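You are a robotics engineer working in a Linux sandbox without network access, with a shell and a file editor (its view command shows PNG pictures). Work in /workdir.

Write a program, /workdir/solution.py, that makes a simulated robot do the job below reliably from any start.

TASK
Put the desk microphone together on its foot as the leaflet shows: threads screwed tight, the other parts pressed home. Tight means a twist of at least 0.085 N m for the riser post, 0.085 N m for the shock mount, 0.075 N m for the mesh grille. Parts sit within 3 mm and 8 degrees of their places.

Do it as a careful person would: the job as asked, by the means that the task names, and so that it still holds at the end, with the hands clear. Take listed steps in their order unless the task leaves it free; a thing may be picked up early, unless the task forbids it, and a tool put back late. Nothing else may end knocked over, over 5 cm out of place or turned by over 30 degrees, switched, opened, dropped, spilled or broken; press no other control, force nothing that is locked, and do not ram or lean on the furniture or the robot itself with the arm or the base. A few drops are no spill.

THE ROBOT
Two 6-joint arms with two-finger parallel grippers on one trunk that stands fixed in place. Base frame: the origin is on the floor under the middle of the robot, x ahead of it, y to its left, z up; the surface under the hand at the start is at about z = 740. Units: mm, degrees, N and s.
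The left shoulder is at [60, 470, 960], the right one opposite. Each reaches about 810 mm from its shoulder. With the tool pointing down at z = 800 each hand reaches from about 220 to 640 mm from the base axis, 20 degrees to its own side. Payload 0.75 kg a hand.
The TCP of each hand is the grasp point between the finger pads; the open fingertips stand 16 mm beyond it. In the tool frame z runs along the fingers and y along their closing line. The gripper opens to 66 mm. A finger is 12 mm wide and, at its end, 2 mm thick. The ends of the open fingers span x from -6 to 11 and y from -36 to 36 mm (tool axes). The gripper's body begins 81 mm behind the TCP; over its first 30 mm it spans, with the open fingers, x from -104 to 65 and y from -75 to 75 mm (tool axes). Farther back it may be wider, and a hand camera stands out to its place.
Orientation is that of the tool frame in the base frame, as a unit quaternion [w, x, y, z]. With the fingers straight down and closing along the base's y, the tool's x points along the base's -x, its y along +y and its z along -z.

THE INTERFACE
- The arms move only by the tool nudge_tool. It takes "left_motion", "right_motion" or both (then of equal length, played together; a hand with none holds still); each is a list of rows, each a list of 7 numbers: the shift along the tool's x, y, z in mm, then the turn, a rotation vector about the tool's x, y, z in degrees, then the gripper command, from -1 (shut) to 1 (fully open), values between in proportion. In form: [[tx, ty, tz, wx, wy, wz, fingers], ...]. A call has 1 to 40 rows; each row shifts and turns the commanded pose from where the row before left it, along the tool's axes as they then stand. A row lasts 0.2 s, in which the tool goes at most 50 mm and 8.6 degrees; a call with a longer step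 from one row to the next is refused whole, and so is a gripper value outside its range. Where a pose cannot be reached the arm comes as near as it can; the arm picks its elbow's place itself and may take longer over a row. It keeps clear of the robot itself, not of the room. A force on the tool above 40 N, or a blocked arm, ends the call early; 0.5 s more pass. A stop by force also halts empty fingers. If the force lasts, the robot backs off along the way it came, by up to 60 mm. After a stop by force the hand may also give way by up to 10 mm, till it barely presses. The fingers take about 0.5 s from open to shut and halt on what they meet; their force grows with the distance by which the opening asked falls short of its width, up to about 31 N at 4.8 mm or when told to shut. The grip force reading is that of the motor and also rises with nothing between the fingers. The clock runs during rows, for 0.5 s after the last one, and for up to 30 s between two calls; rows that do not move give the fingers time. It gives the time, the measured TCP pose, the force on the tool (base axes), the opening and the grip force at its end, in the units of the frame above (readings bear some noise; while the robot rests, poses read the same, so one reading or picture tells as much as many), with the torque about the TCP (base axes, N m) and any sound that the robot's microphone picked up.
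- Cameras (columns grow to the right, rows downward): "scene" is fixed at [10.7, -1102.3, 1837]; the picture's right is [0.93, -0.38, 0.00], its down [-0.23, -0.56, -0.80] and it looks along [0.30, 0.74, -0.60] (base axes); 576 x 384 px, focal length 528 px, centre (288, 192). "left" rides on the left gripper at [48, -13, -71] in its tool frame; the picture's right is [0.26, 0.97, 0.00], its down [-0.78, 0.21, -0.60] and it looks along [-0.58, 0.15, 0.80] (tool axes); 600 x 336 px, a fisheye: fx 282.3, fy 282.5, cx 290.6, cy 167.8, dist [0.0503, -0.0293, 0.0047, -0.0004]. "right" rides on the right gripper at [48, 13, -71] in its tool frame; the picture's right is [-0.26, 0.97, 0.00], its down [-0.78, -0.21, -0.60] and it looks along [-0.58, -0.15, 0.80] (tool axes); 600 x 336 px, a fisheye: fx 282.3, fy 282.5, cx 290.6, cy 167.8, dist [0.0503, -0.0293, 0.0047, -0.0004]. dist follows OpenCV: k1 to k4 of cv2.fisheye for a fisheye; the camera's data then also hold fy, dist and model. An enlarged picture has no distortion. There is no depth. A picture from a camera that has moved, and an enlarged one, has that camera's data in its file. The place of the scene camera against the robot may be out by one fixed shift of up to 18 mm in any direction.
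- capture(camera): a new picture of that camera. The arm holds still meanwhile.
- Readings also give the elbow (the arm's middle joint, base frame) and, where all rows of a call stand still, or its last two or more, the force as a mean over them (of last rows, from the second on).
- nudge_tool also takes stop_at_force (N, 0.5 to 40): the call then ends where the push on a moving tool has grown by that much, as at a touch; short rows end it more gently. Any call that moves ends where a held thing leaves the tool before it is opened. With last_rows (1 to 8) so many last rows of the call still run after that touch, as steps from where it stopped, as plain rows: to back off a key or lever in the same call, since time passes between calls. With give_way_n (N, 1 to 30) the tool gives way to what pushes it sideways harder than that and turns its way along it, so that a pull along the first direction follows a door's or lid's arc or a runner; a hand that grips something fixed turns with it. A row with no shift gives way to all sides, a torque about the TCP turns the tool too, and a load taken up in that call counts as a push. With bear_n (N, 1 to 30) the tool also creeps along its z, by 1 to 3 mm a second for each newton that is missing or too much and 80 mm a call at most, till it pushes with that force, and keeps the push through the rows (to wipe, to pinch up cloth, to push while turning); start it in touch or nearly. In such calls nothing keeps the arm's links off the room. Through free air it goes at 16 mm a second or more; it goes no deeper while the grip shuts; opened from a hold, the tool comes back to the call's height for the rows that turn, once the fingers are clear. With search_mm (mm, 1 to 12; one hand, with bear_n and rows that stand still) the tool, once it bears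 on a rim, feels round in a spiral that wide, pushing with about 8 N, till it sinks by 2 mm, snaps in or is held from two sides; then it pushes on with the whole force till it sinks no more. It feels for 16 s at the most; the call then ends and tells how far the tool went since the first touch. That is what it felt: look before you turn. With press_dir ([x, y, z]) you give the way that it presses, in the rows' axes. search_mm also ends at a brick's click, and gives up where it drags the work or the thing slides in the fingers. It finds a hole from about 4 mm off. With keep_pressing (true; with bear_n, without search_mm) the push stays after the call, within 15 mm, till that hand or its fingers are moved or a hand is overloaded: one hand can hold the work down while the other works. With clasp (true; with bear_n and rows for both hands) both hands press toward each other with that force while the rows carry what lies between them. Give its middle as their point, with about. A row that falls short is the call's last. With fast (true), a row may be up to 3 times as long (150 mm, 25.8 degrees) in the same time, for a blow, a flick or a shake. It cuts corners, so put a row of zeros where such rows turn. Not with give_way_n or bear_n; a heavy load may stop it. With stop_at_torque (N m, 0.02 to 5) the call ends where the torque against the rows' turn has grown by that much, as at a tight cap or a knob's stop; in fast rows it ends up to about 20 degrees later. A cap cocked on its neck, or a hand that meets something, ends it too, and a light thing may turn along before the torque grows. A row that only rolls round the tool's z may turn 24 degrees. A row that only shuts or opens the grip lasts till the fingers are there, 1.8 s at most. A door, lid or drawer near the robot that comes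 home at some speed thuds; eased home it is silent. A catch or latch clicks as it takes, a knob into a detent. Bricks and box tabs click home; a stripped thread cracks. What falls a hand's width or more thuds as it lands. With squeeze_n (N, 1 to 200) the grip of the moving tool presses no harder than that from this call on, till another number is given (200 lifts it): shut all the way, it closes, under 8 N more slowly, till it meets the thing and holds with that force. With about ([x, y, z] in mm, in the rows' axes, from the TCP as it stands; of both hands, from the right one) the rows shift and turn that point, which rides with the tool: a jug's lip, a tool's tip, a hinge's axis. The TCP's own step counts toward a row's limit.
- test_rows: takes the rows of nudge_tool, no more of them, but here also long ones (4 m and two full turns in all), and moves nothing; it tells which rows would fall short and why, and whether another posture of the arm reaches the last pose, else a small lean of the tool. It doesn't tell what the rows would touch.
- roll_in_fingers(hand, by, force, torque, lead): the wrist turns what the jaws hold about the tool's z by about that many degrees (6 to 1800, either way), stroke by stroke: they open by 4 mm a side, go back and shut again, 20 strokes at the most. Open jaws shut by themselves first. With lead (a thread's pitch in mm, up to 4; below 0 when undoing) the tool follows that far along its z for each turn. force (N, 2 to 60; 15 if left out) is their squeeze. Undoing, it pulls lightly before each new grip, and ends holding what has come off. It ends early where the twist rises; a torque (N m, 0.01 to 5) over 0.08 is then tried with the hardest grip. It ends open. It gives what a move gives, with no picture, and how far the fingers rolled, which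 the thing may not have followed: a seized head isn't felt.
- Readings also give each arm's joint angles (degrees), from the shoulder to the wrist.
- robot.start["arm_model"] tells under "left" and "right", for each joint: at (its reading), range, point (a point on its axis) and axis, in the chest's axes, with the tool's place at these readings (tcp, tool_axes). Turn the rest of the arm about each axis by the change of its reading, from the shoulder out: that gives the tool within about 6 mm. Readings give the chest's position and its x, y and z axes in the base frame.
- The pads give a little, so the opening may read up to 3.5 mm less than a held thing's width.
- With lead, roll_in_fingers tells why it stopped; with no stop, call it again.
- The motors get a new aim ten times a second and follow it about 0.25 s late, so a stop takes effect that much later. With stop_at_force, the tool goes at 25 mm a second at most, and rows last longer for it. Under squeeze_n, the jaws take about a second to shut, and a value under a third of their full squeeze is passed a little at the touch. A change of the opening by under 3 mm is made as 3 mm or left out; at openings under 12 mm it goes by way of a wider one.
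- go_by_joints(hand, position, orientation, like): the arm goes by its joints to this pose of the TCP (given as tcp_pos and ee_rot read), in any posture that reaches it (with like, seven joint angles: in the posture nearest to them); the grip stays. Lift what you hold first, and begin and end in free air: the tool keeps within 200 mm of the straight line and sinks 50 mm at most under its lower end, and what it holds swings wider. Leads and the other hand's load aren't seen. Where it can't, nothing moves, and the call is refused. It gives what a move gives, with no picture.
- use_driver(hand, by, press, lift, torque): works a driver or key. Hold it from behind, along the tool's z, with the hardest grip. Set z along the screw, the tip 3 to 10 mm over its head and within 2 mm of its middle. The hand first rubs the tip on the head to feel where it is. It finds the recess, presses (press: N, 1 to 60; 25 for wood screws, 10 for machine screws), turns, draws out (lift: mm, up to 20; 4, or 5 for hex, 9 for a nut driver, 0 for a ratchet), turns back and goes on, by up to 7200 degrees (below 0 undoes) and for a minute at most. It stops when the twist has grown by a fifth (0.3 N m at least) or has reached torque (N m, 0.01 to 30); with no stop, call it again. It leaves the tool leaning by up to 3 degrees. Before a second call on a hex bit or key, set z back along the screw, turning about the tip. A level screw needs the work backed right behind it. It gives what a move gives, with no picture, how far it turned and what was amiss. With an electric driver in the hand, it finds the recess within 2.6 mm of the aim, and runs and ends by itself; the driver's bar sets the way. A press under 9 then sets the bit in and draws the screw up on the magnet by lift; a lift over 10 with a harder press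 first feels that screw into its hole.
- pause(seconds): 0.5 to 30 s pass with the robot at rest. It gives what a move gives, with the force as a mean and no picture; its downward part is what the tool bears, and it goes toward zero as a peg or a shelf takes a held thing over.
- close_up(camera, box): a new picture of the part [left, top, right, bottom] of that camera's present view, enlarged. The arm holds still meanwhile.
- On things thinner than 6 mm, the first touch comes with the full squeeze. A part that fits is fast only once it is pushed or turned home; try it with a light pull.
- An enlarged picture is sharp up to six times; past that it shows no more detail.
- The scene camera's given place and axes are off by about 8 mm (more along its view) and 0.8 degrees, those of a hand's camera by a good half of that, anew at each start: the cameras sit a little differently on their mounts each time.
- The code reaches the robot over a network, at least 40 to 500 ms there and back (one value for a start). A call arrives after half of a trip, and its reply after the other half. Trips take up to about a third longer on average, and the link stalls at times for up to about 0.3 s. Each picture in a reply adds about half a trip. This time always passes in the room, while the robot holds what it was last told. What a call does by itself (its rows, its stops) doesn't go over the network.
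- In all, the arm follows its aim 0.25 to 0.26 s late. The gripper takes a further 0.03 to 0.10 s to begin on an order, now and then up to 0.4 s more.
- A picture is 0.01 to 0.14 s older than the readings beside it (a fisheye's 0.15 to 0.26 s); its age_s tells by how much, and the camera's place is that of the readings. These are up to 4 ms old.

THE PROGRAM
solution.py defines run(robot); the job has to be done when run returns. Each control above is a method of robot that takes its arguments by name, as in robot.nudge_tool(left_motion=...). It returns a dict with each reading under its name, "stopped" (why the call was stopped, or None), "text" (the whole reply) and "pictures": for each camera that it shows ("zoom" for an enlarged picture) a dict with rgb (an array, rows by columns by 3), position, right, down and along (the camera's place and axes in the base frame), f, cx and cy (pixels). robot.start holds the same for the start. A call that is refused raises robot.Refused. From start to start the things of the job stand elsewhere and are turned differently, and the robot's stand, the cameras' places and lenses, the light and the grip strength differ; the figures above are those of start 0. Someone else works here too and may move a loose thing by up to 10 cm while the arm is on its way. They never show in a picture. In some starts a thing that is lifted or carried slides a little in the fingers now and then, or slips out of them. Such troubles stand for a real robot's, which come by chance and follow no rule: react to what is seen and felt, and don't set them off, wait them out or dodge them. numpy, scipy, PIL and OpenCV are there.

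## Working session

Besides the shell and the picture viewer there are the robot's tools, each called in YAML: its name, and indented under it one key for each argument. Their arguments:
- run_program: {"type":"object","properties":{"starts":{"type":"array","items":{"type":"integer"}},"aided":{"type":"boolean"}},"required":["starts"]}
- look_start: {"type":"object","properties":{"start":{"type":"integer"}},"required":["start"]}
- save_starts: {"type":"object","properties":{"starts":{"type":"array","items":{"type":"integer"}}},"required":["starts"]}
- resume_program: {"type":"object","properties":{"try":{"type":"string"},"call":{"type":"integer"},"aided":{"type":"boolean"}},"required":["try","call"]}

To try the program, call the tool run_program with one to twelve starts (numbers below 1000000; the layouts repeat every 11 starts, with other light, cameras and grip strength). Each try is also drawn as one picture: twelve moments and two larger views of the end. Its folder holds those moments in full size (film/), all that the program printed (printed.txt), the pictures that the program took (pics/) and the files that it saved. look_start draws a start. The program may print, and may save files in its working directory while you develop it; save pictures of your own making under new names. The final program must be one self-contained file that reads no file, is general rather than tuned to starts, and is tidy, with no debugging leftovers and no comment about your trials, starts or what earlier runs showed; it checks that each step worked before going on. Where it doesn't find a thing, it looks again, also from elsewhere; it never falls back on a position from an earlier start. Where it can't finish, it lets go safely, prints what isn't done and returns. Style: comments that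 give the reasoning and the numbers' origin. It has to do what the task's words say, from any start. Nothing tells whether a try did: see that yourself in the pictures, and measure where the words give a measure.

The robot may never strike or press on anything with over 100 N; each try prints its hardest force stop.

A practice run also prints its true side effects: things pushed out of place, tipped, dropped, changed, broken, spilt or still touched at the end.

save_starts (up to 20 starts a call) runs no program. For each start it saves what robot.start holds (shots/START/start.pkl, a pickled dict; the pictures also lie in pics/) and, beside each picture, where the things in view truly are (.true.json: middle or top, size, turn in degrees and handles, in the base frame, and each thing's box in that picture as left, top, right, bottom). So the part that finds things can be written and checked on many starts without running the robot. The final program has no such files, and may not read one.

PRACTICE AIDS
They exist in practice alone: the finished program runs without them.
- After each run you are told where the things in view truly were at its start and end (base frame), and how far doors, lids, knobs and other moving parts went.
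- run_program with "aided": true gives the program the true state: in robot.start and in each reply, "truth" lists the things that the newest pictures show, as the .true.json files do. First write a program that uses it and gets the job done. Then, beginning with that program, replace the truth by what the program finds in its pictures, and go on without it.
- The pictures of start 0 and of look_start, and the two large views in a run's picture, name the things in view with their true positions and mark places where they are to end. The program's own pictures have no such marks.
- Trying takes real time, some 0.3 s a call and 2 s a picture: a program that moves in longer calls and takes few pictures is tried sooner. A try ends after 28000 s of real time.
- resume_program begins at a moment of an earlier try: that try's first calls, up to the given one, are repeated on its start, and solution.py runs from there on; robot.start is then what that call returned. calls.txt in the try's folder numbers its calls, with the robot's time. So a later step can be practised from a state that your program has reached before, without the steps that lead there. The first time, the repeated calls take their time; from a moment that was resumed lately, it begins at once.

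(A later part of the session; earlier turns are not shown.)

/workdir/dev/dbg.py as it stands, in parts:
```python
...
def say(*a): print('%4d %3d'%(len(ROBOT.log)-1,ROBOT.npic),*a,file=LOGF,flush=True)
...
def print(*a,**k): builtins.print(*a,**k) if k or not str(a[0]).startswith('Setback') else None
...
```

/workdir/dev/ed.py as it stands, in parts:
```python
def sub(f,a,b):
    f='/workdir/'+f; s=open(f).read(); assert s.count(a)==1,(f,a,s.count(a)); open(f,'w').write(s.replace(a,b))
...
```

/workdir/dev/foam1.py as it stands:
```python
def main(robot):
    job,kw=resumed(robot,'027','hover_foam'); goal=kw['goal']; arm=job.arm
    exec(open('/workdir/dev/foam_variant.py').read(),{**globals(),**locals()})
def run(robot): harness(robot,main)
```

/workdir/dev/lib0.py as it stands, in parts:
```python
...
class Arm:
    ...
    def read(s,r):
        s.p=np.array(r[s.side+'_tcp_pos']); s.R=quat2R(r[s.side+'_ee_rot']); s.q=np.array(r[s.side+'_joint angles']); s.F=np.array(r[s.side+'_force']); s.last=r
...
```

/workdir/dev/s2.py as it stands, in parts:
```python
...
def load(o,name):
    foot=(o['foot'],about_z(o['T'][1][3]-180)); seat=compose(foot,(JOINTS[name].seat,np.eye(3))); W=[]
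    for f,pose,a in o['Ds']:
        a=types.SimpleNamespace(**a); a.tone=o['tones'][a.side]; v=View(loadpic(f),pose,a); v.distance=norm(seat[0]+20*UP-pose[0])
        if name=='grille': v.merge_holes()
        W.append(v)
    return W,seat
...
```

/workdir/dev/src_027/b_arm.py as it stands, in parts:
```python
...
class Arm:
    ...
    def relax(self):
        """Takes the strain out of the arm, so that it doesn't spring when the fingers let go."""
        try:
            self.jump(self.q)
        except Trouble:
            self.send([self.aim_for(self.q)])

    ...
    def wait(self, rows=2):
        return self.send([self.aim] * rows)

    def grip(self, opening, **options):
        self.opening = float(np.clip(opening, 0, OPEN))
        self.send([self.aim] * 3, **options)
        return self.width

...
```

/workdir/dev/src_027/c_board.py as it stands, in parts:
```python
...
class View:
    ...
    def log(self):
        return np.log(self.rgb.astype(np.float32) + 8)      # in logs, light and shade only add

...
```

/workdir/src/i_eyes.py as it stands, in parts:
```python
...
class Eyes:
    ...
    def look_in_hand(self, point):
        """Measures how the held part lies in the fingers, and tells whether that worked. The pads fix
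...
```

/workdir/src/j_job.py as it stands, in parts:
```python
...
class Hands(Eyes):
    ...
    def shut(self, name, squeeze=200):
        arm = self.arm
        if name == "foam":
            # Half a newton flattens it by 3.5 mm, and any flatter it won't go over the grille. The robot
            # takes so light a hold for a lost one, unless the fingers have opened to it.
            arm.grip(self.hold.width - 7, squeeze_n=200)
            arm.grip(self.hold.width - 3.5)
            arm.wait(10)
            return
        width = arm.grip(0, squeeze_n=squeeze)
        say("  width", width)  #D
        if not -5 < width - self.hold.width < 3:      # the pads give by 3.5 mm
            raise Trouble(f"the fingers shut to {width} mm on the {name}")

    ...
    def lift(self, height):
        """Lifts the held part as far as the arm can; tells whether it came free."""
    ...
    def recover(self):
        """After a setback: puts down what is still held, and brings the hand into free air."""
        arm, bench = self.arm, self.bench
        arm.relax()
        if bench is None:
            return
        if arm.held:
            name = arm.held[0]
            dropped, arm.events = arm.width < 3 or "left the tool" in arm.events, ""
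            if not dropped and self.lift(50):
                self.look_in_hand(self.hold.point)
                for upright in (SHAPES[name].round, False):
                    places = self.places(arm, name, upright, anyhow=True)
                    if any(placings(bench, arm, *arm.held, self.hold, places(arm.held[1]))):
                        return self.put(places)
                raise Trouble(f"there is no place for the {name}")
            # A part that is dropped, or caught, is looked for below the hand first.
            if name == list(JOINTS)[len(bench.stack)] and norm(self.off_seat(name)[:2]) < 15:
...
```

```bash
cd /workdir; cat /tmp/w7.py; python3 /tmp/w7.py 032_start52 0 100 | cut -c1-220 | tail -60; echo; python3 /tmp/w7.py 033_start44 0 40 | cut -c1-220
```

```text
import pickle,sys
d,a,b=sys.argv[1],int(sys.argv[2]),int(sys.argv[3])
L=pickle.load(open(f'runs/{d}/log.pkl','rb')); side='right'
for k in range(a,min(b,len(L))):
    n,kw,r=L[k]; f=[t for t in r.get('truth') or [] if 'foam' in t['name']]; m=kw.get(side+'_motion')
    print(k,n,m and len(m),m and round(m[-1][6]*33+33,1),r.get(side+'_tcp_pos'),r.get(side+'_gripper_width'),r.get(side+'_finger_force'),r.get('time_s'),str(r.get('stopped'))[:20],f and (f[0]['centre'],f[0]['size'],f[0]['tilt']))
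0 start None None [307.6, 7.9, 965.6] 39.4 3.0 1164.4 None ([302.0, 5.0, 960.0], [54.0, 54.0, 60.0], 1)
1 nudge_tool 8 0.0 [306.7, 7.6, 991.1] 39.4 2.7 1166.7 None ([302.0, 5.0, 985.0], [54.0, 54.0, 60.0], 1)
2 nudge_tool 21 0.0 [367.8, -178.1, 809.2] 39.4 2.7 1171.6 None ([364.0, -180.0, 804.0], [54.0, 54.0, 60.0], 1)
3 nudge_tool 6 0.0 [367.7, -179.0, 809.3] 39.4 2.8 1173.5 None ([364.0, -181.0, 804.0], [54.0, 54.0, 60.0], 1)
4 nudge_tool 6 0.0 [367.7, -179.2, 782.1] 39.4 2.8 1175.4 None ([364.0, -182.0, 776.0], [54.0, 54.0, 60.0], 1)
5 nudge_tool 5 0.0 [366.7, -178.2, 776.1] 39.4 2.4 1177.1 None ([363.0, -181.0, 771.0], [54.0, 54.0, 60.0], 1)
6 nudge_tool 4 0.0 [367.4, -177.7, 775.6] 39.4 2.2 1178.5 None ([364.0, -181.0, 770.0], [54.0, 54.0, 60.0], 0)
7 nudge_tool 3 66.0 [366.6, -178.1, 773.3] 66.0 0.0 1180.0 None ([364.0, -181.0, 770.0], [54.0, 54.0, 60.0], 0)
8 nudge_tool 9 66.0 [366.4, -180.2, 823.4] 66.0 0.0 1182.4 None ([364.0, -181.0, 770.0], [54.0, 54.0, 60.0], 0)
9 nudge_tool 9 66.0 [346.4, -199.8, 847.2] 66.0 0.1 1185.0 None ([364.0, -181.0, 770.0], [54.0, 54.0, 60.0], 0)
10 close_up None None None None None None None ([364.0, -181.0, 770.0], [54.0, 54.0, 60.0], 0)
11 nudge_tool 17 66.0 [417.1, -198.9, 829.2] 66.0 0.0 1189.3 None ([364.0, -181.0, 770.0], [54.0, 54.0, 60.0], 0)
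12 close_up None None None None None None None ([364.0, -181.0, 770.0], [54.0, 54.0, 60.0], 0)
13 nudge_tool 17 66.0 [367.7, -177.4, 835.3] 66.0 0.0 1194.9 None ([364.0, -181.0, 770.0], [54.0, 54.0, 60.0], 0)
14 close_up None None None None None None None ([364.0, -181.0, 770.0], [54.0, 54.0, 60.0], 0)
15 nudge_tool 5 66.0 [367.8, -176.4, 802.5] 66.0 0.0 1196.9 None ([364.0, -181.0, 770.0], [54.0, 54.0, 60.0], 0)
16 nudge_tool 3 66.0 [367.8, -178.2, 801.3] 66.0 0.1 1198.2 None ([364.0, -181.0, 770.0], [54.0, 54.0, 60.0], 0)
17 nudge_tool 6 66.0 [367.6, -177.8, 777.4] 66.0 0.1 1200.0 None ([364.0, -181.0, 770.0], [54.0, 54.0, 60.0], 0)
18 nudge_tool 3 47.1 [367.4, -178.2, 776.4] 47.3 1.5 1201.5 None ([364.0, -181.0, 770.0], [54.0, 54.0, 60.0], 0)
19 nudge_tool 3 50.5 [367.1, -178.1, 776.2] 50.4 0.1 1202.7 None ([364.0, -181.0, 770.0], [54.0, 54.0, 60.0], 0)
20 nudge_tool 10 50.5 [366.7, -178.5, 775.7] 50.4 0.8 1205.4 None ([364.0, -181.0, 770.0], [54.0, 54.0, 60.0], 0)
21 nudge_tool 9 50.5 [366.6, -181.2, 811.8] 50.4 0.4 1207.8 None ([363.0, -183.0, 806.0], [54.0, 54.0, 60.0], 0)
22 nudge_tool 21 50.5 [306.3, 6.2, 982.7] 50.4 0.9 1212.8 None ([301.0, 3.0, 977.0], [54.0, 54.0, 60.0], 0)
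23 nudge_tool 6 50.5 [306.3, 6.3, 980.9] 50.4 1.0 1214.7 None ([301.0, 4.0, 975.0], [54.0, 54.0, 60.0], 0)
24 nudge_tool 7 50.5 [263.1, 41.6, 989.8] 50.4 0.5 1216.8 None ([258.0, 38.0, 983.0], [54.0, 54.0, 60.0], 0)
25 close_up None None None None None None None ([258.0, 38.0, 983.0], [54.0, 54.0, 60.0], 0)
26 nudge_tool 10 50.5 [360.5, -13.2, 988.0] 50.4 0.7 1219.8 None ([356.0, -16.0, 982.0], [54.0, 54.0, 60.0], 0)
27 close_up None None None None None None None ([356.0, -16.0, 982.0], [54.0, 54.0, 60.0], 0)
28 nudge_tool 8 50.5 [313.1, 18.5, 990.7] 50.4 1.1 1222.3 None ([308.0, 16.0, 984.0], [54.0, 54.0, 60.0], 0)
29 close_up None None None None None None None ([308.0, 16.0, 984.0], [54.0, 54.0, 60.0], 0)
30 nudge_tool 7 50.5 [305.8, 7.3, 973.6] 50.4 0.2 1225.3 None ([301.0, 5.0, 968.0], [54.0, 54.0, 60.0], 0)
31 nudge_tool 4 50.5 [305.6, 7.2, 966.0] 50.4 0.4 1226.8 None ([301.0, 4.0, 960.0], [54.0, 54.0, 60.0], 0)
32 nudge_tool 3 50.5 [307.2, 5.7, 965.9] 50.4 0.9 1228.0 None ([302.0, 3.0, 960.0], [54.0, 54.0, 60.0], 0)
33 nudge_tool 3 50.5 [306.3, 6.2, 965.0] 50.4 0.9 1229.3 None ([302.0, 4.0, 959.0], [54.0, 54.0, 60.0], 0)
34 nudge_tool 3 50.5 [305.9, 5.6, 966.8] 50.4 0.7 1230.5 None ([301.0, 3.0, 961.0], [54.0, 54.0, 60.0], 0)
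35 nudge_tool 2 50.5 [305.7, 5.2, 967.8] 50.4 0.9 1231.6 None ([301.0, 3.0, 962.0], [54.0, 54.0, 60.0], 0)
36 nudge_tool 3 50.5 [306.6, 7.6, 962.3] 50.4 1.0 1232.8 None ([302.0, 5.0, 956.0], [54.0, 54.0, 60.0], 0)
37 nudge_tool 3 50.5 [306.6, 5.4, 965.2] 50.4 0.3 1234.1 None ([302.0, 3.0, 959.0], [54.0, 54.0, 60.0], 0)
38 nudge_tool 3 50.5 [306.4, 5.9, 969.7] 50.4 0.4 1235.4 None ([301.0, 3.0, 963.0], [54.0, 54.0, 60.0], 0)
39 nudge_tool 3 50.5 [306.1, 6.9, 970.1] 50.4 1.0 1236.6 None ([302.0, 4.0, 964.0], [54.0, 54.0, 60.0], 0)
40 nudge_tool 3 50.5 [307.7, 6.6, 964.1] 50.4 0.6 1237.9 None ([303.0, 4.0, 958.0], [54.0, 54.0, 60.0], 1)
41 nudge_tool 3 50.5 [306.0, 5.5, 964.4] 50.4 1.0 1239.1 None ([301.0, 3.0, 958.0], [54.0, 54.0, 60.0], 0)
42 nudge_tool 2 50.5 [306.3, 6.4, 966.7] 50.4 0.6 1240.2 None ([301.0, 4.0, 960.0], [54.0, 54.0, 60.0], 0)
43 nudge_tool 13 50.5 [306.2, 7.2, 944.0] 50.6 0.6 1243.4 None ([302.0, 5.0, 940.0], [54.0, 54.0, 60.0], 5)
44 nudge_tool 3 66.0 [305.6, 6.6, 943.9] 65.5 0.0 1244.9 None ([302.0, 3.0, 920.0], [54.0, 54.0, 60.0], 0)
45 nudge_tool 10 66.0 [305.5, 6.8, 943.8] 65.5 0.1 1247.6 None ([302.0, 3.0, 920.0], [54.0, 54.0, 60.0], 0)
46 nudge_tool 6 66.0 [306.3, 7.3, 929.3] 65.5 0.1 1249.4 None ([302.0, 3.0, 920.0], [54.0, 54.0, 60.0], 0)
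47 nudge_tool 3 0.0 [306.5, 6.6, 923.7] 46.6 3.6 1252.2 None ([302.0, 3.0, 920.0], [54.0, 54.0, 60.0], 0)
48 nudge_tool 8 0.0 [306.5, 6.6, 923.6] 41.3 3.4 1254.9 None ([302.0, 3.0, 920.0], [54.0, 54.0, 60.0], 0)
49 nudge_tool 15 0.0 [303.0, 3.8, 952.4] 42.7 2.8 1258.6 None ([299.0, 2.0, 932.0], [54.0, 54.0, 60.0], 5)

0 start None None [309.4, 6.8, 967.5] 38.5 3.4 1447.7 None ([302.0, 4.0, 961.0], [54.0, 54.0, 60.0], 1)
1 nudge_tool 8 0.0 [308.8, 5.5, 992.1] 38.5 3.5 1450.2 None ([302.0, 2.0, 985.0], [54.0, 54.0, 60.0], 1)
2 nudge_tool 21 0.0 [369.6, -180.9, 813.8] 38.5 3.9 1455.4 None ([362.0, -183.0, 807.0], [54.0, 54.0, 60.0], 0)
3 close_up None None None None None None None ([362.0, -183.0, 807.0], [54.0, 54.0, 60.0], 0)
4 nudge_tool 7 0.0 [367.2, -181.7, 807.8] 38.5 4.2 1460.4 None ([360.0, -184.0, 801.0], [54.0, 54.0, 60.0], 1)
5 nudge_tool 5 0.0 [369.5, -180.1, 785.1] 38.5 3.2 1462.3 None ([362.0, -183.0, 778.0], [54.0, 54.0, 60.0], 1)
6 nudge_tool 5 0.0 [369.8, -179.0, 778.3] 38.5 2.8 1464.2 None ([362.0, -182.0, 772.0], [54.0, 54.0, 60.0], 0)
7 nudge_tool 4 0.0 [369.6, -179.5, 776.4] 38.5 3.5 1465.9 None ([362.0, -182.0, 770.0], [54.0, 54.0, 60.0], 0)
8 nudge_tool 3 66.0 [369.6, -180.0, 776.4] 65.5 0.1 1468.4 None ([362.0, -182.0, 770.0], [54.0, 54.0, 60.0], 0)
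9 nudge_tool 9 66.0 [369.8, -182.3, 827.9] 65.5 0.0 1471.1 None ([362.0, -182.0, 770.0], [54.0, 54.0, 60.0], 0)
10 nudge_tool 9 66.0 [347.3, -206.6, 852.1] 65.5 0.1 1473.9 None ([362.0, -182.0, 770.0], [54.0, 54.0, 60.0], 0)
11 close_up None None None None None None None ([362.0, -182.0, 770.0], [54.0, 54.0, 60.0], 0)
12 nudge_tool 15 66.0 [421.3, -204.2, 835.0] 65.5 0.0 1478.3 None ([362.0, -182.0, 770.0], [54.0, 54.0, 60.0], 0)
13 close_up None None None None None None None ([362.0, -182.0, 770.0], [54.0, 54.0, 60.0], 0)
14 nudge_tool 17 66.0 [367.4, -181.3, 836.5] 65.5 0.0 1485.0 None ([362.0, -182.0, 770.0], [54.0, 54.0, 60.0], 0)
15 close_up None None None None None None None ([362.0, -182.0, 770.0], [54.0, 54.0, 60.0], 0)
16 nudge_tool 6 66.0 [369.2, -182.3, 801.8] 65.5 0.1 1487.7 None ([362.0, -182.0, 770.0], [54.0, 54.0, 60.0], 0)
17 nudge_tool 3 66.0 [368.0, -181.7, 801.3] 65.5 0.0 1489.2 None ([362.0, -182.0, 770.0], [54.0, 54.0, 60.0], 0)
18 nudge_tool 7 66.0 [367.3, -180.5, 776.5] 65.5 0.1 1491.5 None ([362.0, -182.0, 770.0], [54.0, 54.0, 60.0], 0)
19 nudge_tool 3 47.0 [366.5, -180.7, 775.0] 47.3 0.7 1493.4 stopped in row 2 (ri ([362.0, -180.0, 770.0], [54.0, 54.0, 60.0], 0)
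20 go_by_joints None None [366.2, -180.6, 775.1] 47.1 1.1 1494.5 None ([362.0, -180.0, 770.0], [54.0, 54.0, 60.0], 0)
21 nudge_tool 3 66.0 [366.3, -180.5, 775.2] 66.0 0.1 1496.2 None ([361.0, -180.0, 770.0], [54.0, 54.0, 60.0], 0)
22 nudge_tool 9 66.0 [366.5, -181.1, 824.8] 66.0 0.2 1498.8 None ([361.0, -180.0, 770.0], [54.0, 54.0, 60.0], 0)
23 nudge_tool 21 66.0 [322.1, -523.8, 1066.8] 66.0 0.0 1504.0 None ([361.0, -180.0, 770.0], [54.0, 54.0, 60.0], 0)
24 nudge_tool None None [320.9, -524.0, 1066.4] 66.0 0.2 1509.7 None ([361.0, -180.0, 770.0], [54.0, 54.0, 60.0], 0)
25 close_up None None None None None None None ([361.0, -180.0, 770.0], [54.0, 54.0, 60.0], 0)
26 nudge_tool None None [320.1, -524.1, 1066.2] 66.0 0.1 1515.9 None ([361.0, -180.0, 770.0], [54.0, 54.0, 60.0], 0)
27 close_up None None None None None None None ([361.0, -180.0, 770.0], [54.0, 54.0, 60.0], 0)
28 nudge_tool None None [319.0, -524.2, 1066.7] 66.0 0.0 1533.6 None ([361.0, -180.0, 770.0], [54.0, 54.0, 60.0], 0)
29 nudge_tool 20 66.0 [344.8, -208.2, 848.7] 66.0 0.2 1538.5 None ([361.0, -180.0, 770.0], [54.0, 54.0, 60.0], 0)
30 close_up None None None None None None None ([361.0, -180.0, 770.0], [54.0, 54.0, 60.0], 0)
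31 nudge_tool 21 66.0 [423.7, -215.8, 827.4] 66.0 0.0 1544.3 None ([361.0, -180.0, 770.0], [54.0, 54.0, 60.0], 0)
32 close_up None None None None None None None ([361.0, -180.0, 770.0], [54.0, 54.0, 60.0], 0)
33 nudge_tool 23 66.0 [369.7, -178.9, 837.5] 66.0 0.0 1551.9 None ([361.0, -180.0, 770.0], [54.0, 54.0, 60.0], 0)
34 close_up None None None None None None None ([361.0, -180.0, 770.0], [54.0, 54.0, 60.0], 0)
35 nudge_tool 6 66.0 [365.5, -178.3, 801.7] 66.0 0.1 1554.6 None ([361.0, -180.0, 770.0], [54.0, 54.0, 60.0], 0)
36 nudge_tool 3 66.0 [365.7, -179.7, 799.6] 66.0 0.1 1556.1 None ([361.0, -180.0, 770.0], [54.0, 54.0, 60.0], 0)
37 nudge_tool 7 66.0 [367.3, -179.4, 777.2] 66.0 0.1 1558.4 None ([361.0, -180.0, 770.0], [54.0, 54.0, 60.0], 0)
38 nudge_tool 3 47.0 [366.3, -180.6, 775.8] 48.1 0.5 1560.3 stopped in row 2 (ri ([362.0, -182.0, 770.0], [54.0, 54.0, 60.0], 0)
39 go_by_joints None None [366.4, -180.8, 775.9] 46.3 1.6 1561.8 None ([362.0, -182.0, 770.0], [54.0, 54.0, 60.0], 0)
```

```bash
cd /workdir; python3 - <<'E'
import pickle
for d,ks in (('032_start52',(18,19,20)),('033_start44',(19,20,38,39))):
    L=pickle.load(open(f'runs/{d}/log.pkl','rb'))
    for k in ks:
        n,kw,r=L[k]; print(d,k,n,kw); print(r['text'][:300].replace('\n',' | '))
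E
grep -c TROUBLE runs/033_start44/dbg.txt; grep -E "TROUBLE|width" runs/033_start44/dbg.txt | cut -c1-150;  grep -h "left the tool" runs/02[67]*/dbg.txt | cut -c1-160 | head -40
```

```text
032_start52 18 nudge_tool {'right_motion': [[0.0, 0.0, 0.0, 0.0, 0.0, 0.0, 0.42727272727272725], [0.0, 0.0, 0.0, 0.0, 0.0, 0.0, 0.42727272727272725], [0.0, 0.0, 0.0, 0.0, 0.0, 0.0, 0.42727272727272725]], 'squeeze_n': 200}
time_s: 1201.5 | left_tcp_pos: [324.3, 516.1, 1068.6] | left_ee_rot: [0.053, -0.126, 0.991, 0.002] | left_force: [0.9, 0.4, -0.3] | left_mean force: [0.73, 0.13, 0.01] | left_ft_torque: [0.02, -0.01, 0.0] | left_gripper_width: 56.2 | left_finger_force: 0.0 | left_joint angles: [-9.9, -21.1, 0.0, 110.0, 0.0, 85.1, 4
032_start52 19 nudge_tool {'right_motion': [[0.0, 0.0, 0.0, 0.0, 0.0, 0.0, 0.5303030303030303], [0.0, 0.0, 0.0, 0.0, 0.0, 0.0, 0.5303030303030303], [0.0, 0.0, 0.0, 0.0, 0.0, 0.0, 0.5303030303030303]]}
time_s: 1202.7 | left_tcp_pos: [324.3, 516.0, 1068.6] | left_ee_rot: [0.053, -0.126, 0.991, 0.002] | left_force: [-0.2, -1.1, -0.8] | left_mean force: [0.78, -0.01, -0.03] | left_ft_torque: [0.02, 0.02, 0.03] | left_gripper_width: 56.2 | left_finger_force: 0.1 | left_joint angles: [-9.9, -21.1, 0.0, 110.0, 0.0, 85.
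032_start52 20 nudge_tool {'right_motion': [[0.0, 0.0, 0.0, 0.0, 0.0, 0.0, 0.5303030303030303], [0.0, 0.0, 0.0, 0.0, 0.0, 0.0, 0.5303030303030303], [0.0, 0.0, 0.0, 0.0, 0.0, 0.0, 0.5303030303030303], [0.0, 0.0, 0.0, 0.0, 0.0, 0.0, 0.5303030303030303], [0.0, 0.0, 0.0, 0.0, 0.0, 0.0, 0.5303030303030303], [0.0, 0.0, 0.0, 0.0, 0.0, 0.0, 0.5303030303030303], [0.0, 0.0, 0.0, 0.0, 0.0, 0.0, 0.5303030303030303], [0.0, 0.0, 0.0, 0.0, 0.0, 0.0, 0.5303030303030303], [0.0, 0.0, 0.0, 0.0, 0.0, 0.0, 0.5303030303030303], [0.0, 0.0, 0.0, 0.0, 0.0, 0.0, 0.5303030303030303]]}
time_s: 1205.4 | left_tcp_pos: [324.3, 516.0, 1068.7] | left_ee_rot: [0.053, -0.126, 0.991, 0.002] | left_force: [0.7, 0.5, 1.2] | left_mean force: [0.47, -0.07, 0.04] | left_ft_torque: [-0.02, 0.0, -0.01] | left_gripper_width: 56.2 | left_finger_force: 0.0 | left_joint angles: [-9.9, -21.1, 0.0, 110.0, 0.0, 85.1, 
033_start44 19 nudge_tool {'right_motion': [[0.0, 0.0, 0.0, 0.0, 0.0, 0.0, 0.4242424242424243], [0.0, 0.0, 0.0, 0.0, 0.0, 0.0, 0.4242424242424243], [0.0, 0.0, 0.0, 0.0, 0.0, 0.0, 0.4242424242424243]], 'squeeze_n': 200}
time_s: 1493.4 | left_tcp_pos: [324.9, 516.3, 1069.8] | left_ee_rot: [0.052, -0.051, 0.997, 0.013] | left_force: [-0.1, 0.2, 0.3] | left_mean force: [-0.15, -0.14, 0.06] | left_ft_torque: [-0.03, 0.01, 0.03] | left_gripper_width: 8.8 | left_finger_force: 0.1 | left_joint angles: [-9.3, -21.0, 0.0, 109.7, -0.8, 85.3
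033_start44 20 go_by_joints {'hand': 'right', 'position': [370.9801090402922, -176.41145307442176, 785.5348077882331], 'orientation': [0.00457552460010315, -0.2861297417767957, 0.9581114779136567, -0.011455624622270223], 'like': [44.00909227731999, 32.299512037282426, 0.0, 101.3866532402712, -1.8818823619885232, 48.091986030952484, 12.021605706645497]}
time_s: 1494.5 | left_tcp_pos: [324.9, 516.3, 1069.8] | left_ee_rot: [0.052, -0.051, 0.997, 0.013] | left_force: [-0.7, 0.6, -0.2] | left_ft_torque: [0.04, -0.03, 0.0] | left_gripper_width: 8.8 | left_finger_force: 0.1 | left_joint angles: [-9.3, -21.0, 0.0, 109.7, -0.8, 85.3, -3.5] | left_elbow: [9.1, 461.9, 1261.
033_start44 38 nudge_tool {'right_motion': [[0.0, 0.0, 0.0, 0.0, 0.0, 0.0, 0.4242424242424243], [0.0, 0.0, 0.0, 0.0, 0.0, 0.0, 0.4242424242424243], [0.0, 0.0, 0.0, 0.0, 0.0, 0.0, 0.4242424242424243]], 'squeeze_n': 200}
time_s: 1560.3 | left_tcp_pos: [324.4, 515.2, 1068.9] | left_ee_rot: [0.045, -0.053, 0.998, 0.01] | left_force: [0.5, -0.8, -0.9] | left_mean force: [3.05, 0.25, -0.13] | left_ft_torque: [0.04, -0.22, 0.02] | left_gripper_width: 8.8 | left_finger_force: 0.0 | left_joint angles: [-9.3, -20.6, 0.0, 109.4, -0.7, 86.0,
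033_start44 39 go_by_joints {'hand': 'right', 'position': [370.7175299053402, -176.26117405080086, 786.3385866235906], 'orientation': [0.0013377084935096407, -0.46197985344044185, 0.8867635382948549, -0.014941643213638592], 'like': [44.177589900219594, 32.28924726018802, 0.0, 101.20973819438993, -2.263542406524747, 48.491539730449176, -9.359264511796924]}
time_s: 1561.8 | left_tcp_pos: [324.4, 515.3, 1068.9] | left_ee_rot: [0.044, -0.054, 0.997, 0.01] | left_force: [0.1, -1.0, -0.8] | left_ft_torque: [0.13, -0.19, 0.03] | left_gripper_width: 8.8 | left_finger_force: 0.2 | left_joint angles: [-9.3, -20.6, 0.0, 109.4, -0.6, 86.0, -3.1] | left_elbow: [11.0, 462.1, 1261
6
  19   4 TROUBLE the right arm was stopped: stopped in row 2 (right hand): the held thing left the tool; the commanded pose is now the measured one
  38   9 TROUBLE the right arm was stopped: stopped in row 2 (right hand): the held thing left the tool; the commanded pose is now the measured one
  57  14 TROUBLE the right arm was stopped: stopped in row 1 (right hand): the held thing left the tool; the commanded pose is now the measured one
 101  31 TROUBLE the right arm was stopped: stopped in row 1 (right hand): the held thing left the tool; the commanded pose is now the measured one
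 119  36 TROUBLE the right arm was stopped: stopped in row 2 (right hand): the held thing left the tool; the commanded pose is now the measured one
 139  41 TROUBLE the right arm was stopped: stopped in row 2 (right hand): the held thing left the tool; the commanded pose is now the measured one
 106  36 TROUBLE the left arm was stopped: stopped in row 7 (left hand): the held thing left the tool; the commanded pose is now the measured one
 344  77 TROUBLE the left arm was stopped: stopped in row 11 (left hand): the held thing left the tool; the commanded pose is now the measured one
 719 155 TROUBLE the right arm was stopped: stopped in row 34 (right hand): the held thing left the tool; the commanded pose is now the measured one
  94  33 TROUBLE the right arm was stopped: stopped in row 8 (right hand): the held thing left the tool; the commanded pose is now the measured one
 354  79 TROUBLE the left arm was stopped: stopped in row 9 (left hand): the held thing left the tool; the commanded pose is now the measured one
 108  36 TROUBLE the left arm was stopped: stopped in row 6 (left hand): the held thing left the tool; the commanded pose is now the measured one
 346  81 TROUBLE the left arm was stopped: stopped in row 4 (left hand): the held thing left the tool; the commanded pose is now the measured one
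 108  36 TROUBLE the left arm was stopped: stopped in row 8 (left hand): the held thing left the tool; the commanded pose is now the measured one
 127  41 TROUBLE the left arm was stopped: stopped in row 9 (left hand): the held thing left the tool; the commanded pose is now the measured one
```

```bash
cd /workdir; python3 - <<'E'
exec(open('/workdir/dev/ed.py').read())
sub('src/j_job.py','''            # Half a newton flattens it by 3.5 mm, and any flatter it won't go over the grille. The robot
            # takes so light a hold for a lost one, unless the fingers have opened to it.
            arm.grip(self.hold.width - 7, squeeze_n=200)
            arm.grip(self.hold.width - 3.5)
            arm.wait(10)
            return
''','''            # Half a newton flattens it by 3.5 mm, and any flatter it won't go over the grille. As it yields
            # the robot is apt to stop, taking it for lost; that ends once the fingers have opened to it.
            for flattened in (7, 7, 3.5, 3.5, 3.5):
                try:
                    arm.grip(self.hold.width - flattened, squeeze_n=200)
                except Trouble:
                    say("  yield stop", flattened, arm.width)  #D
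                    arm.relax()
            return
''')
sub('src/j_job.py','''            if not dropped and self.lift(50):''','''            if name == "foam":      # neither tells of so light a hold
                dropped = not self.look_in_hand(self.hold.point)
            if not dropped and self.lift(50):''')
E
./build.sh dev/log.py dev/dbg.py dev/foam1.py; cat dev/ed.py; cat src/h_plan.py
```

```text
def sub(f,a,b):
    f='/workdir/'+f; s=open(f).read(); assert s.count(a)==1,(f,a,s.count(a)); open(f,'w').write(s.replace(a,b))
def between(f,a,b,new):
    f='/workdir/'+f; s=open(f).read(); i=s.index(a); j=s.index(b,i) if b else len(s); open(f,'w').write(s[:i]+new+s[j:])
# ---------------------------------------------------------------------------------------------
# Room to move, and grasps
# ---------------------------------------------------------------------------------------------

# The hand behind the fingers as balls (x, y, z, radius) in the tool frame, from side views of it:
# the rail, the wrist, and the block on its back. The camera's ball is added for each hand.
HAND_BALLS = np.array([(x, y, -94, 15) for x in (-12, 16) for y in range(-62, 63, 31)]
                      + [(0, 0, -130, 36), (0, 0, -165, 36), (0, 0, -200, 38), (-50, 0, -118, 20), (-88, 0, -116, 33)], float)
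# What stands on the board, in its frame: two pegs and a ring, and the pop filter's two rests.
FIXTURES = [Box((x - a, y - b, 0), (x + a, y + b, h), "wood")
            for x, y, a, b, h in [(-55, 112, 4, 4, 8), (-40, 185, 4, 4, 8), (25, 105, 10, 10, 13), (78, -57, 12, 10, 10), (78, -185, 12, 10, 13)]]
# The robot's platform ends at x = 175 and z = 835; the robot guards it by its uncorrected readings.
PLATFORM = Box((-400, -900, 0), (190, 900, 848), "black")
LEAFLET = BOARD_HALF[0] + 45       # it leans back from about this far behind the board's middle
PAD = np.array([3.0, 0, 0])        # the pads' middle line lies beside the TCP
APPROACH = 60.0                    # how far back along the tool a grasp or a release begins and ends

# Threads need the hand straight above them, which it can be only within 600 mm of its shoulder.
# So the foot is slid to this place, where both hands can be; no loose part may lie near it.
HOME = np.array([300.0, 0, TABLE_Z])
ELBOW_ROOM = 105.0

# Where each part is held: the point on it, its width there, the fingers' opening on the way, and
# the sides from which they may come. The first one is the hold in which the part is fitted.
Hold = collections.namedtuple("Hold", "point width opening sides")
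ROUND = range(0, 360, 10)
HOLDS = {"foot": [Hold([0, 50, 24], 20.4, 36, (90, 270)), Hold([0, 50, 24], 13.6, 30, (0, 180))],
         "riser": [Hold(27 * UP, 20, 36, ROUND), Hold(7 * UP, 20, 30, ROUND), Hold(46 * UP, 9.5, 20, ROUND)],
         "mount": [Hold(32 * UP, 58, OPEN, ROUND)],
         "body": [Hold(45 * UP, 38, 54, ROUND)] + [Hold(h * UP, 38, 48, ROUND) for h in (35, 50, 20)],
         "capsule": [Hold(20 * UP, 26, 42, ROUND)],
         "grille": [Hold(25 * UP, 40, 56, ROUND), Hold(25 * UP, 40, 50, ROUND)],
         "foam": [Hold(32 * UP, 54, OPEN, ROUND)],
         "filter": [Hold(38 * UP, 14.8, 30, (90, 270))] + [Hold(h * UP, 7, 20, ROUND) for h in (100, 75)]}
Plan = collections.namedtuple("Plan", "cost arm pose q hold")


class Bench:
    """What stands where, and how much room that leaves."""

    def __init__(self, board):
        self.board = board
        self.shapes, self.poses = dict(SHAPES), {}
        self.stack = []                    # the parts on the foot, home or not; they count as one shape with it

    def restack(self, names):
        self.stack, self.shapes["foot"] = names, stack_of(names)

    def seat(self, name):
        return compose(self.poses["foot"], (JOINTS[name].seat, np.eye(3)))

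    def on_board(self, points):
        return (points - self.board[0]) @ self.board[1]

    def ground(self, points):
        return np.where(np.all(np.abs(self.on_board(points)[..., :2]) < BOARD_HALF, -1), BOARD_Z, TABLE_Z)

    def middle(self, name):
        return self.poses[name][0] + self.poses[name][1] @ self.shapes[name].middle

    def bed(self, points, name):
        """The height of what a part would lie on at some points: one that fell may be on the foot."""
        if name == "foot" or "foot" not in self.poses:
            return self.ground(points)
        p = self.poses["foot"][0]
        return np.where(norm((points - p)[..., :2]) < DISC[0], p[2] + DISC[1], self.ground(points))

    def covered(self, view, but, nearer_than=np.inf, disc=True):
        """The pixels of a view that the other parts take up, with or without the foot's flat disc."""
        mask = np.zeros_like(view.hidden)
        for name, pose in self.poses.items():
            if but not in [name] + self.stack * (name == "foot") and norm(self.middle(name) - view.pose[0]) < nearer_than:
                mask |= view.cover(self.shapes[name].lumps[name == "foot" and not disc:], pose)
        return cv2.dilate(mask, np.ones((7, 7))) > 0

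    def clutter(self, points, but=()):
        """How far points are from the nearest thing other than the table and the board."""
        local = self.on_board(points)
        found = [PLATFORM.distance(points), np.maximum(LEAFLET - local[:, 0], points[:, 2] - 1020)]
        found += [fixture.distance(local) for fixture in FIXTURES]
        for name, (p, R) in self.poses.items():
            if name not in but and norm(points - self.middle(name)).min() < self.shapes[name].radius + 130:
                found.append(self.shapes[name].distance((points - p) @ R))
        return np.min(found, 0)

    def room(self, arm, q, opening, held=None, but=()):
        """The least gap round the fingers and what they hold, and round the rest of the arm, which is
        modelled more coarsely and has to keep 6 mm more."""
        (p, R), joints, _ = arm.chain(q)
        small = np.reshape(fingers(opening), (-1, 3))
        if held:
            small = np.vstack([small, SHAPES[held[0]].hull @ held[1][1].T + held[1][0]])
        balls = np.vstack([HAND_BALLS, [54, 15 * arm.sign, -79, 14]])
        points = np.vstack([np.vstack([small, balls[:, :3]]) @ R.T + p, spaced(joints[2], joints[3], 50)])
        radii = np.r_[np.zeros(len(small)), balls[:, 3] + 6, np.full(6, 46.0)]
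        return (np.minimum(self.clutter(points, but), points[:, 2] - self.ground(points)) - radii).min()

    def route(self, arm, goal):
        """Postures that lead to a goal with 25 mm of room (failing that, less), or near its ends as much
        as they have. Where the direct way is blocked, the arm is raised, or first drawn clear as well."""
        room = functools.cache(lambda q: self.room(arm, np.array(q), max(arm.width, arm.opening), arm.held))

        @functools.cache
        def free(a, b, wanted):
            least = min(room(a) - 2, room(b) - 2, wanted)
            return least > min(room(tuple(arm.q)), room(tuple(goal)), wanted) - 4 and all(
                room(tuple(q)) > least for q in np.linspace(a, b, 25)[1:-1])

        def ways_out(q):
            pose = arm.forward(q)
            inward = np.clip(420 - pose[0][0], -50, 50) * X      # between the robot's platform and the leaflet
            drawn = [arm.posture(end) for end in (backed(pose, 70), shifted(pose, 70 * UP), shifted(pose, 70 * UP + inward))]
            for rank, first in enumerate([[q]] + [[q, other] for other in drawn if other is not None]):
                for lift in (0, 10, 22, 40):
                    yield lift + 30 * rank, first + [first[-1] - lift * np.eye(6)[1]] * (lift > 0)

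        ways = sorted(itertools.product(ways_out(arm.q), ways_out(goal)), key=lambda way: way[0][0] + way[1][0])
        for wanted, ((_, out), (_, back)) in itertools.product((25, 12, 2), ways):
            stops = [tuple(q) for q in out + back[::-1]]
            if all(free(a, b, wanted) for a, b in zip(stops, stops[1:])):
                return stops
        raise Trouble(f"there is no free way for the {arm.side} arm")

    def travel(self, arm, goal):
        """Follows the route at up to 30 mm and 7 degrees a row, slower at both ends."""
        if arm.aim_guessed:
            arm.relax()
        stops = self.route(arm, goal)
        fine = np.vstack([np.linspace(a, b, 20) for a, b in zip(stops, stops[1:])])
        poses = [arm.forward(q) for q in fine]
        steps = [max(norm(b[0] - a[0]) / 30, norm(turn_of(a[1].T @ b[1])) / 7) for a, b in zip(poses, poses[1:])]
        way = np.r_[0, np.maximum(steps, np.abs(np.diff(fine, axis=0)).max(1) / 9).cumsum()]
        speeds = np.r_[0.3, 0.6, np.ones(int(way[-1])), 0.6, 0.3]
        marks = speeds.cumsum() / speeds.sum() * way[-1]
        arm.follow(np.stack([np.interp(marks, way, joint) for joint in fine.T], 1), rest=2)

    def in_the_way(self, point, radius):
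        """Whether a thing there crowds the foot at its home, or blocks its way to it."""
        apart = norm((np.linspace(self.poses["foot"][0], HOME, 30) - point)[:, :2])
        return apart[-1] < ELBOW_ROOM + radius or apart.argmin() > 0 and apart.min() < SHAPES["foot"].radius + radius + 10


def awkwardness(q):
    """A cost of a posture: a stretched elbow and a straight or twisted wrist make it less exact."""
    return max(0, 40 - q[2]) / 12 + max(0, 30 - q[4]) / 8 + (q[3] / 90) ** 2 + (q[5] / 170) ** 4 + (q[5] / 200) ** 2


def backed(pose, by):
    """The pose drawn back along its own z."""
    return shifted(pose, -by * pose[1][:, 2])


def hold_pose(point, slant, side, flip, depth):
    """The tool's pose in a part's frame. The tool comes slanted from the part's top toward one of
    its sides; the point lies between the pads at a depth beyond the TCP."""
    R = about_z(side) @ about_y(slant) @ TOOL_DOWN @ about_z(180 * flip)
    return point - R @ (PAD + depth * UP), R


def grasps(bench, arms, name, slants, holds, chance, deepest=4):
    """Ways to take a part where it lies, the best first. Chance shuffles ways that are about as good.
    Depth is how far beyond the TCP the part lies; at 16 it would be at the very fingertips."""
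    found = []
    for arm, (rank, hold), slant, flip in itertools.product(arms, enumerate(holds), slants, (0, 1)):
        for side in hold.sides:
            pose = compose(bench.poses[name], hold_pose(hold.point, slant, side, flip, 12))
            q = arm.posture(pose, spare=8) if pose[1][2, 2] < -0.45 else None
            if q is not None:
                # A closing line that isn't level makes one finger touch first and roll the part.
                cost = awkwardness(q) + 6 * abs(pose[1][2, 1]) + 2 * (1 + pose[1][2, 2]) + rank + chance()
                found += [(cost + 0.15 * (depth - deepest), depth, len(found), arm, hold, (slant, side, flip))
                          for depth in range(deepest, 13, 2)]
    found.sort(key=lambda way: way[0])
    for least in (0.5, -1.5):      # where nothing else will do, a fingertip may just brush the table
        given = set()
        for cost, depth, number, arm, hold, angles in found:
            pose = compose(bench.poses[name], hold_pose(hold.point, *angles, depth))
            q = arm.posture(pose, spare=8)
            if number in given or q is None or bench.room(arm, q, hold.opening) < least:
                continue
            back, up = (arm.line(end, step=12, start=q) for end in (backed(pose, APPROACH), shifted(pose, 40 * UP)))
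            if back and up and all(bench.room(arm, other, hold.opening) > least for other in back):
                given.add(number)
                yield Plan(cost, arm, pose, q, hold)


def free_spots(bench, arm, name, chance):
    """Flat places on the board or the table with room round them, the best for this arm first."""
    spots = np.array([[x, y, 0.0] for x in range(260, 560, 15) for y in range(-330, 331, 15)])
    spots[:, 2] = bench.ground(spots)
    to_edge = np.abs(Box([*-BOARD_HALF, -999], [*BOARD_HALF, 999], "").distance(bench.on_board(spots)))
    room = bench.clutter(spots + 8 * UP, but=[name])
    reach = norm((spots - arm.shoulder)[:, :2])
    cost = np.abs(reach - 420) / 100 + np.maximum(0, 130 - room) / 25 + np.maximum(0, 330 - spots[:, 0]) / 40
    cost += [chance() for _ in spots]
    found = []
    for i in np.argsort(cost):
        if (room[i] > 50 and to_edge[i] > 35 and abs(reach[i] - 410) < 130 and not bench.in_the_way(spots[i], 55)
                and all(norm(spots[i] - other) > 55 for other in found)):
            found.append(spots[i])
    return found[:5]


def standing(spots):
    return [(rank / 2, (spot, about_z(yaw))) for rank, spot in enumerate(spots) for yaw in range(0, 360, 10)]


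def lying(bench, arm, name, held, spots, anyhow):
    """Poses of a held part on its side, the better the easier it then is to take it so that it can be
    stood up: slanted from its top, with the block on the hand's back toward that top. Where it has to be
    put down anyhow, it may also be set on one end and left to tip over."""
    shape, point = SHAPES[name], HOLDS[name][0].point
    below = held[1][2] * ([1, 1, 0] if shape.round else Y)      # the tool as upright as may be; the hoop flat
    found = []
    for tilt in (0, 10, -10, 25, -25, 50, -50) if anyhow else (0,):
        flat = about_y(tilt) @ frame(X, UP) @ frame(UP, -below).T
        low = ((shape.hull - point) @ flat.T)[:, 2].min()
        for (rank, spot), yaw in itertools.product(enumerate(spots), range(0, 360, 15)):
            R = about_z(yaw) @ flat
            pose = spot - low * UP - R @ point, R
            q = arm.posture((spot - low * UP, about_z(yaw) @ about_y(33) @ TOOL_DOWN), spare=20)
            points = shape.hull @ R.T + pose[0]
            if (anyhow or q is not None) and np.all(bench.ground(points) == spot[2]) and bench.clutter(points, but=[name]).min() > 20:
                cost = rank / 2 + abs(tilt) / 4 + (5 if q is None else awkwardness(q))
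                # Fingers on the filter's thin stem reach below it; it is then let go a little above the table.
                found += [(cost + gap, shifted(pose, gap * UP)) for gap in ((0, 4, 8, 12) if anyhow or not shape.round else (0,))]
    return found


def placings(bench, arm, name, held, hold, poses):
    """Ways to put a held part into one of some poses, each with a cost of its own; the best first."""
    found = []
    for cost, pose in poses:
        pose = compose(pose, inverse(held))
        q = arm.posture(pose, spare=8)
        if q is not None:
            found.append(Plan(cost + awkwardness(q), arm, pose, q, hold))
    for plan in sorted(found, key=lambda plan: plan.cost):
        if bench.room(arm, plan.q, hold.opening, but=[name]) > 0.5:
            paths = [arm.line(end, start=plan.q) for end in (shifted(plan.pose, 40 * UP), backed(plan.pose, APPROACH))]
            if all(paths) and all(bench.room(arm, q, hold.opening, but=[name]) > 0.5 for q in paths[0] + paths[1]):
                yield plan


def slides(bench, plan, spin):
    """Joint paths that slide the foot toward its home in a grasp while turning it by all or some of
    a spin, as far as the arm can follow; each with how much of the work it gets done."""
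    p, R = start = bench.poses["foot"]
    grip = compose(inverse(start), plan.pose)
    lean = turn_of(swing(R[:, 2], UP))
    rim = around(SHAPES["foot"].radius, 0, np.linspace(0, 2 * np.pi, 36))
    for degrees in (spin, spin / 2, 0):
        work = norm(HOME - p) / 12 + abs(degrees) / 5      # in rows of 12 mm or 5 degrees
        poses = []
        for k in np.arange(1, int(work) + 3) / (int(work) + 2):
            at = p + k * (HOME - p)
            at[2] = TABLE_Z + (BOARD_Z - TABLE_Z) * np.sqrt(np.mean(bench.ground(at + rim) == BOARD_Z))      # over the edge
            poses.append(compose((at, about_z(k * degrees) @ turn(min(1, 3 * k) * lean) @ R), grip))
        path = plan.arm.along(poses, plan.q)
        while path and not plan.arm.line(backed(plan.arm.forward(path[-1]), APPROACH), start=path[-1]):
            path.pop()
        if path:
            yield work * len(path) / len(poses), path


def viewpoints(bench, arm, at, distance, slope, chance):
    """Postures from which the hand's camera sees a point, with the way it looks; the best first.
    Slope is how far from straight down it should look."""
    sight = arm.mount[1] @ unit([0, -0.3, 1])      # toward the picture's top, clear of the fingers
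    found = []
    for tilt, side, roll in itertools.product((15, 35, 50, 62), range(0, 360, 20), (-60, 0, 60)):
        look = about_z(side) @ about_y(tilt) @ -UP
        R = about_z(bearing(at - arm.shoulder) + roll) @ TOOL_DOWN
        R = swing(R @ sight, look) @ R
        q = arm.posture((at - look * distance - R @ arm.mount[0], R), spare=8)
        if q is not None:
            found.append((awkwardness(q) + abs(tilt - slope) / 25 + np.abs(q - arm.q).max() / 150 + chance(), q, look))
    for _, q, look in sorted(found, key=lambda item: item[0]):
        if bench.room(arm, q, arm.width, arm.held) > 20:
            yield q, look
```

resume_program:
  try: "027_start44"
  call: 604
  aided: true

```text
start 44: the program ran to its end; ended at 1581 s after 59 calls; force stops 0; side effects: none; picture: runs/034_start44/film.png
truly, at the start (base frame, mm): stand foot middle [525.0, 70.0, 764.0], turned -90.0 degrees; riser post middle [427.0, -121.0, 755.0], turned -179.0 degrees; shock mount middle [455.0, 341.0, 761.0], turned 71.0 degrees; microphone body middle [642.0, 237.0, 767.0], turned -129.0 degrees; microphone capsule middle [456.0, 190.0, 763.0], turned -116.0 degrees; mesh grille middle [477.0, -60.0, 768.0], turned -115.0 degrees; foam windscreen middle [473.0, -178.0, 778.0], turned 180.0 degrees; pop filter middle [643.0, -48.0, 765.0], turned 0.0 degrees; beige project board middle [565.0, 70.0, 750.0], turned -90.0 degrees
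truly, at the end (base frame, mm): stand foot middle [302.0, 5.0, 756.0], turned 26.0 degrees; riser post middle [302.0, 5.0, 784.0], turned -93.0 degrees; shock mount middle [302.0, 5.0, 817.0], turned 38.0 degrees; microphone body middle [302.0, 5.0, 849.0], turned -116.0 degrees; mesh grille middle [302.0, 5.0, 903.0], turned -20.0 degrees; foam windscreen middle [302.0, 5.0, 919.0], turned 140.0 degrees; pop filter middle [643.0, -48.0, 765.0], turned 0.0 degrees; beige project board middle [565.0, 70.0, 750.0], turned -90.0 degrees
```

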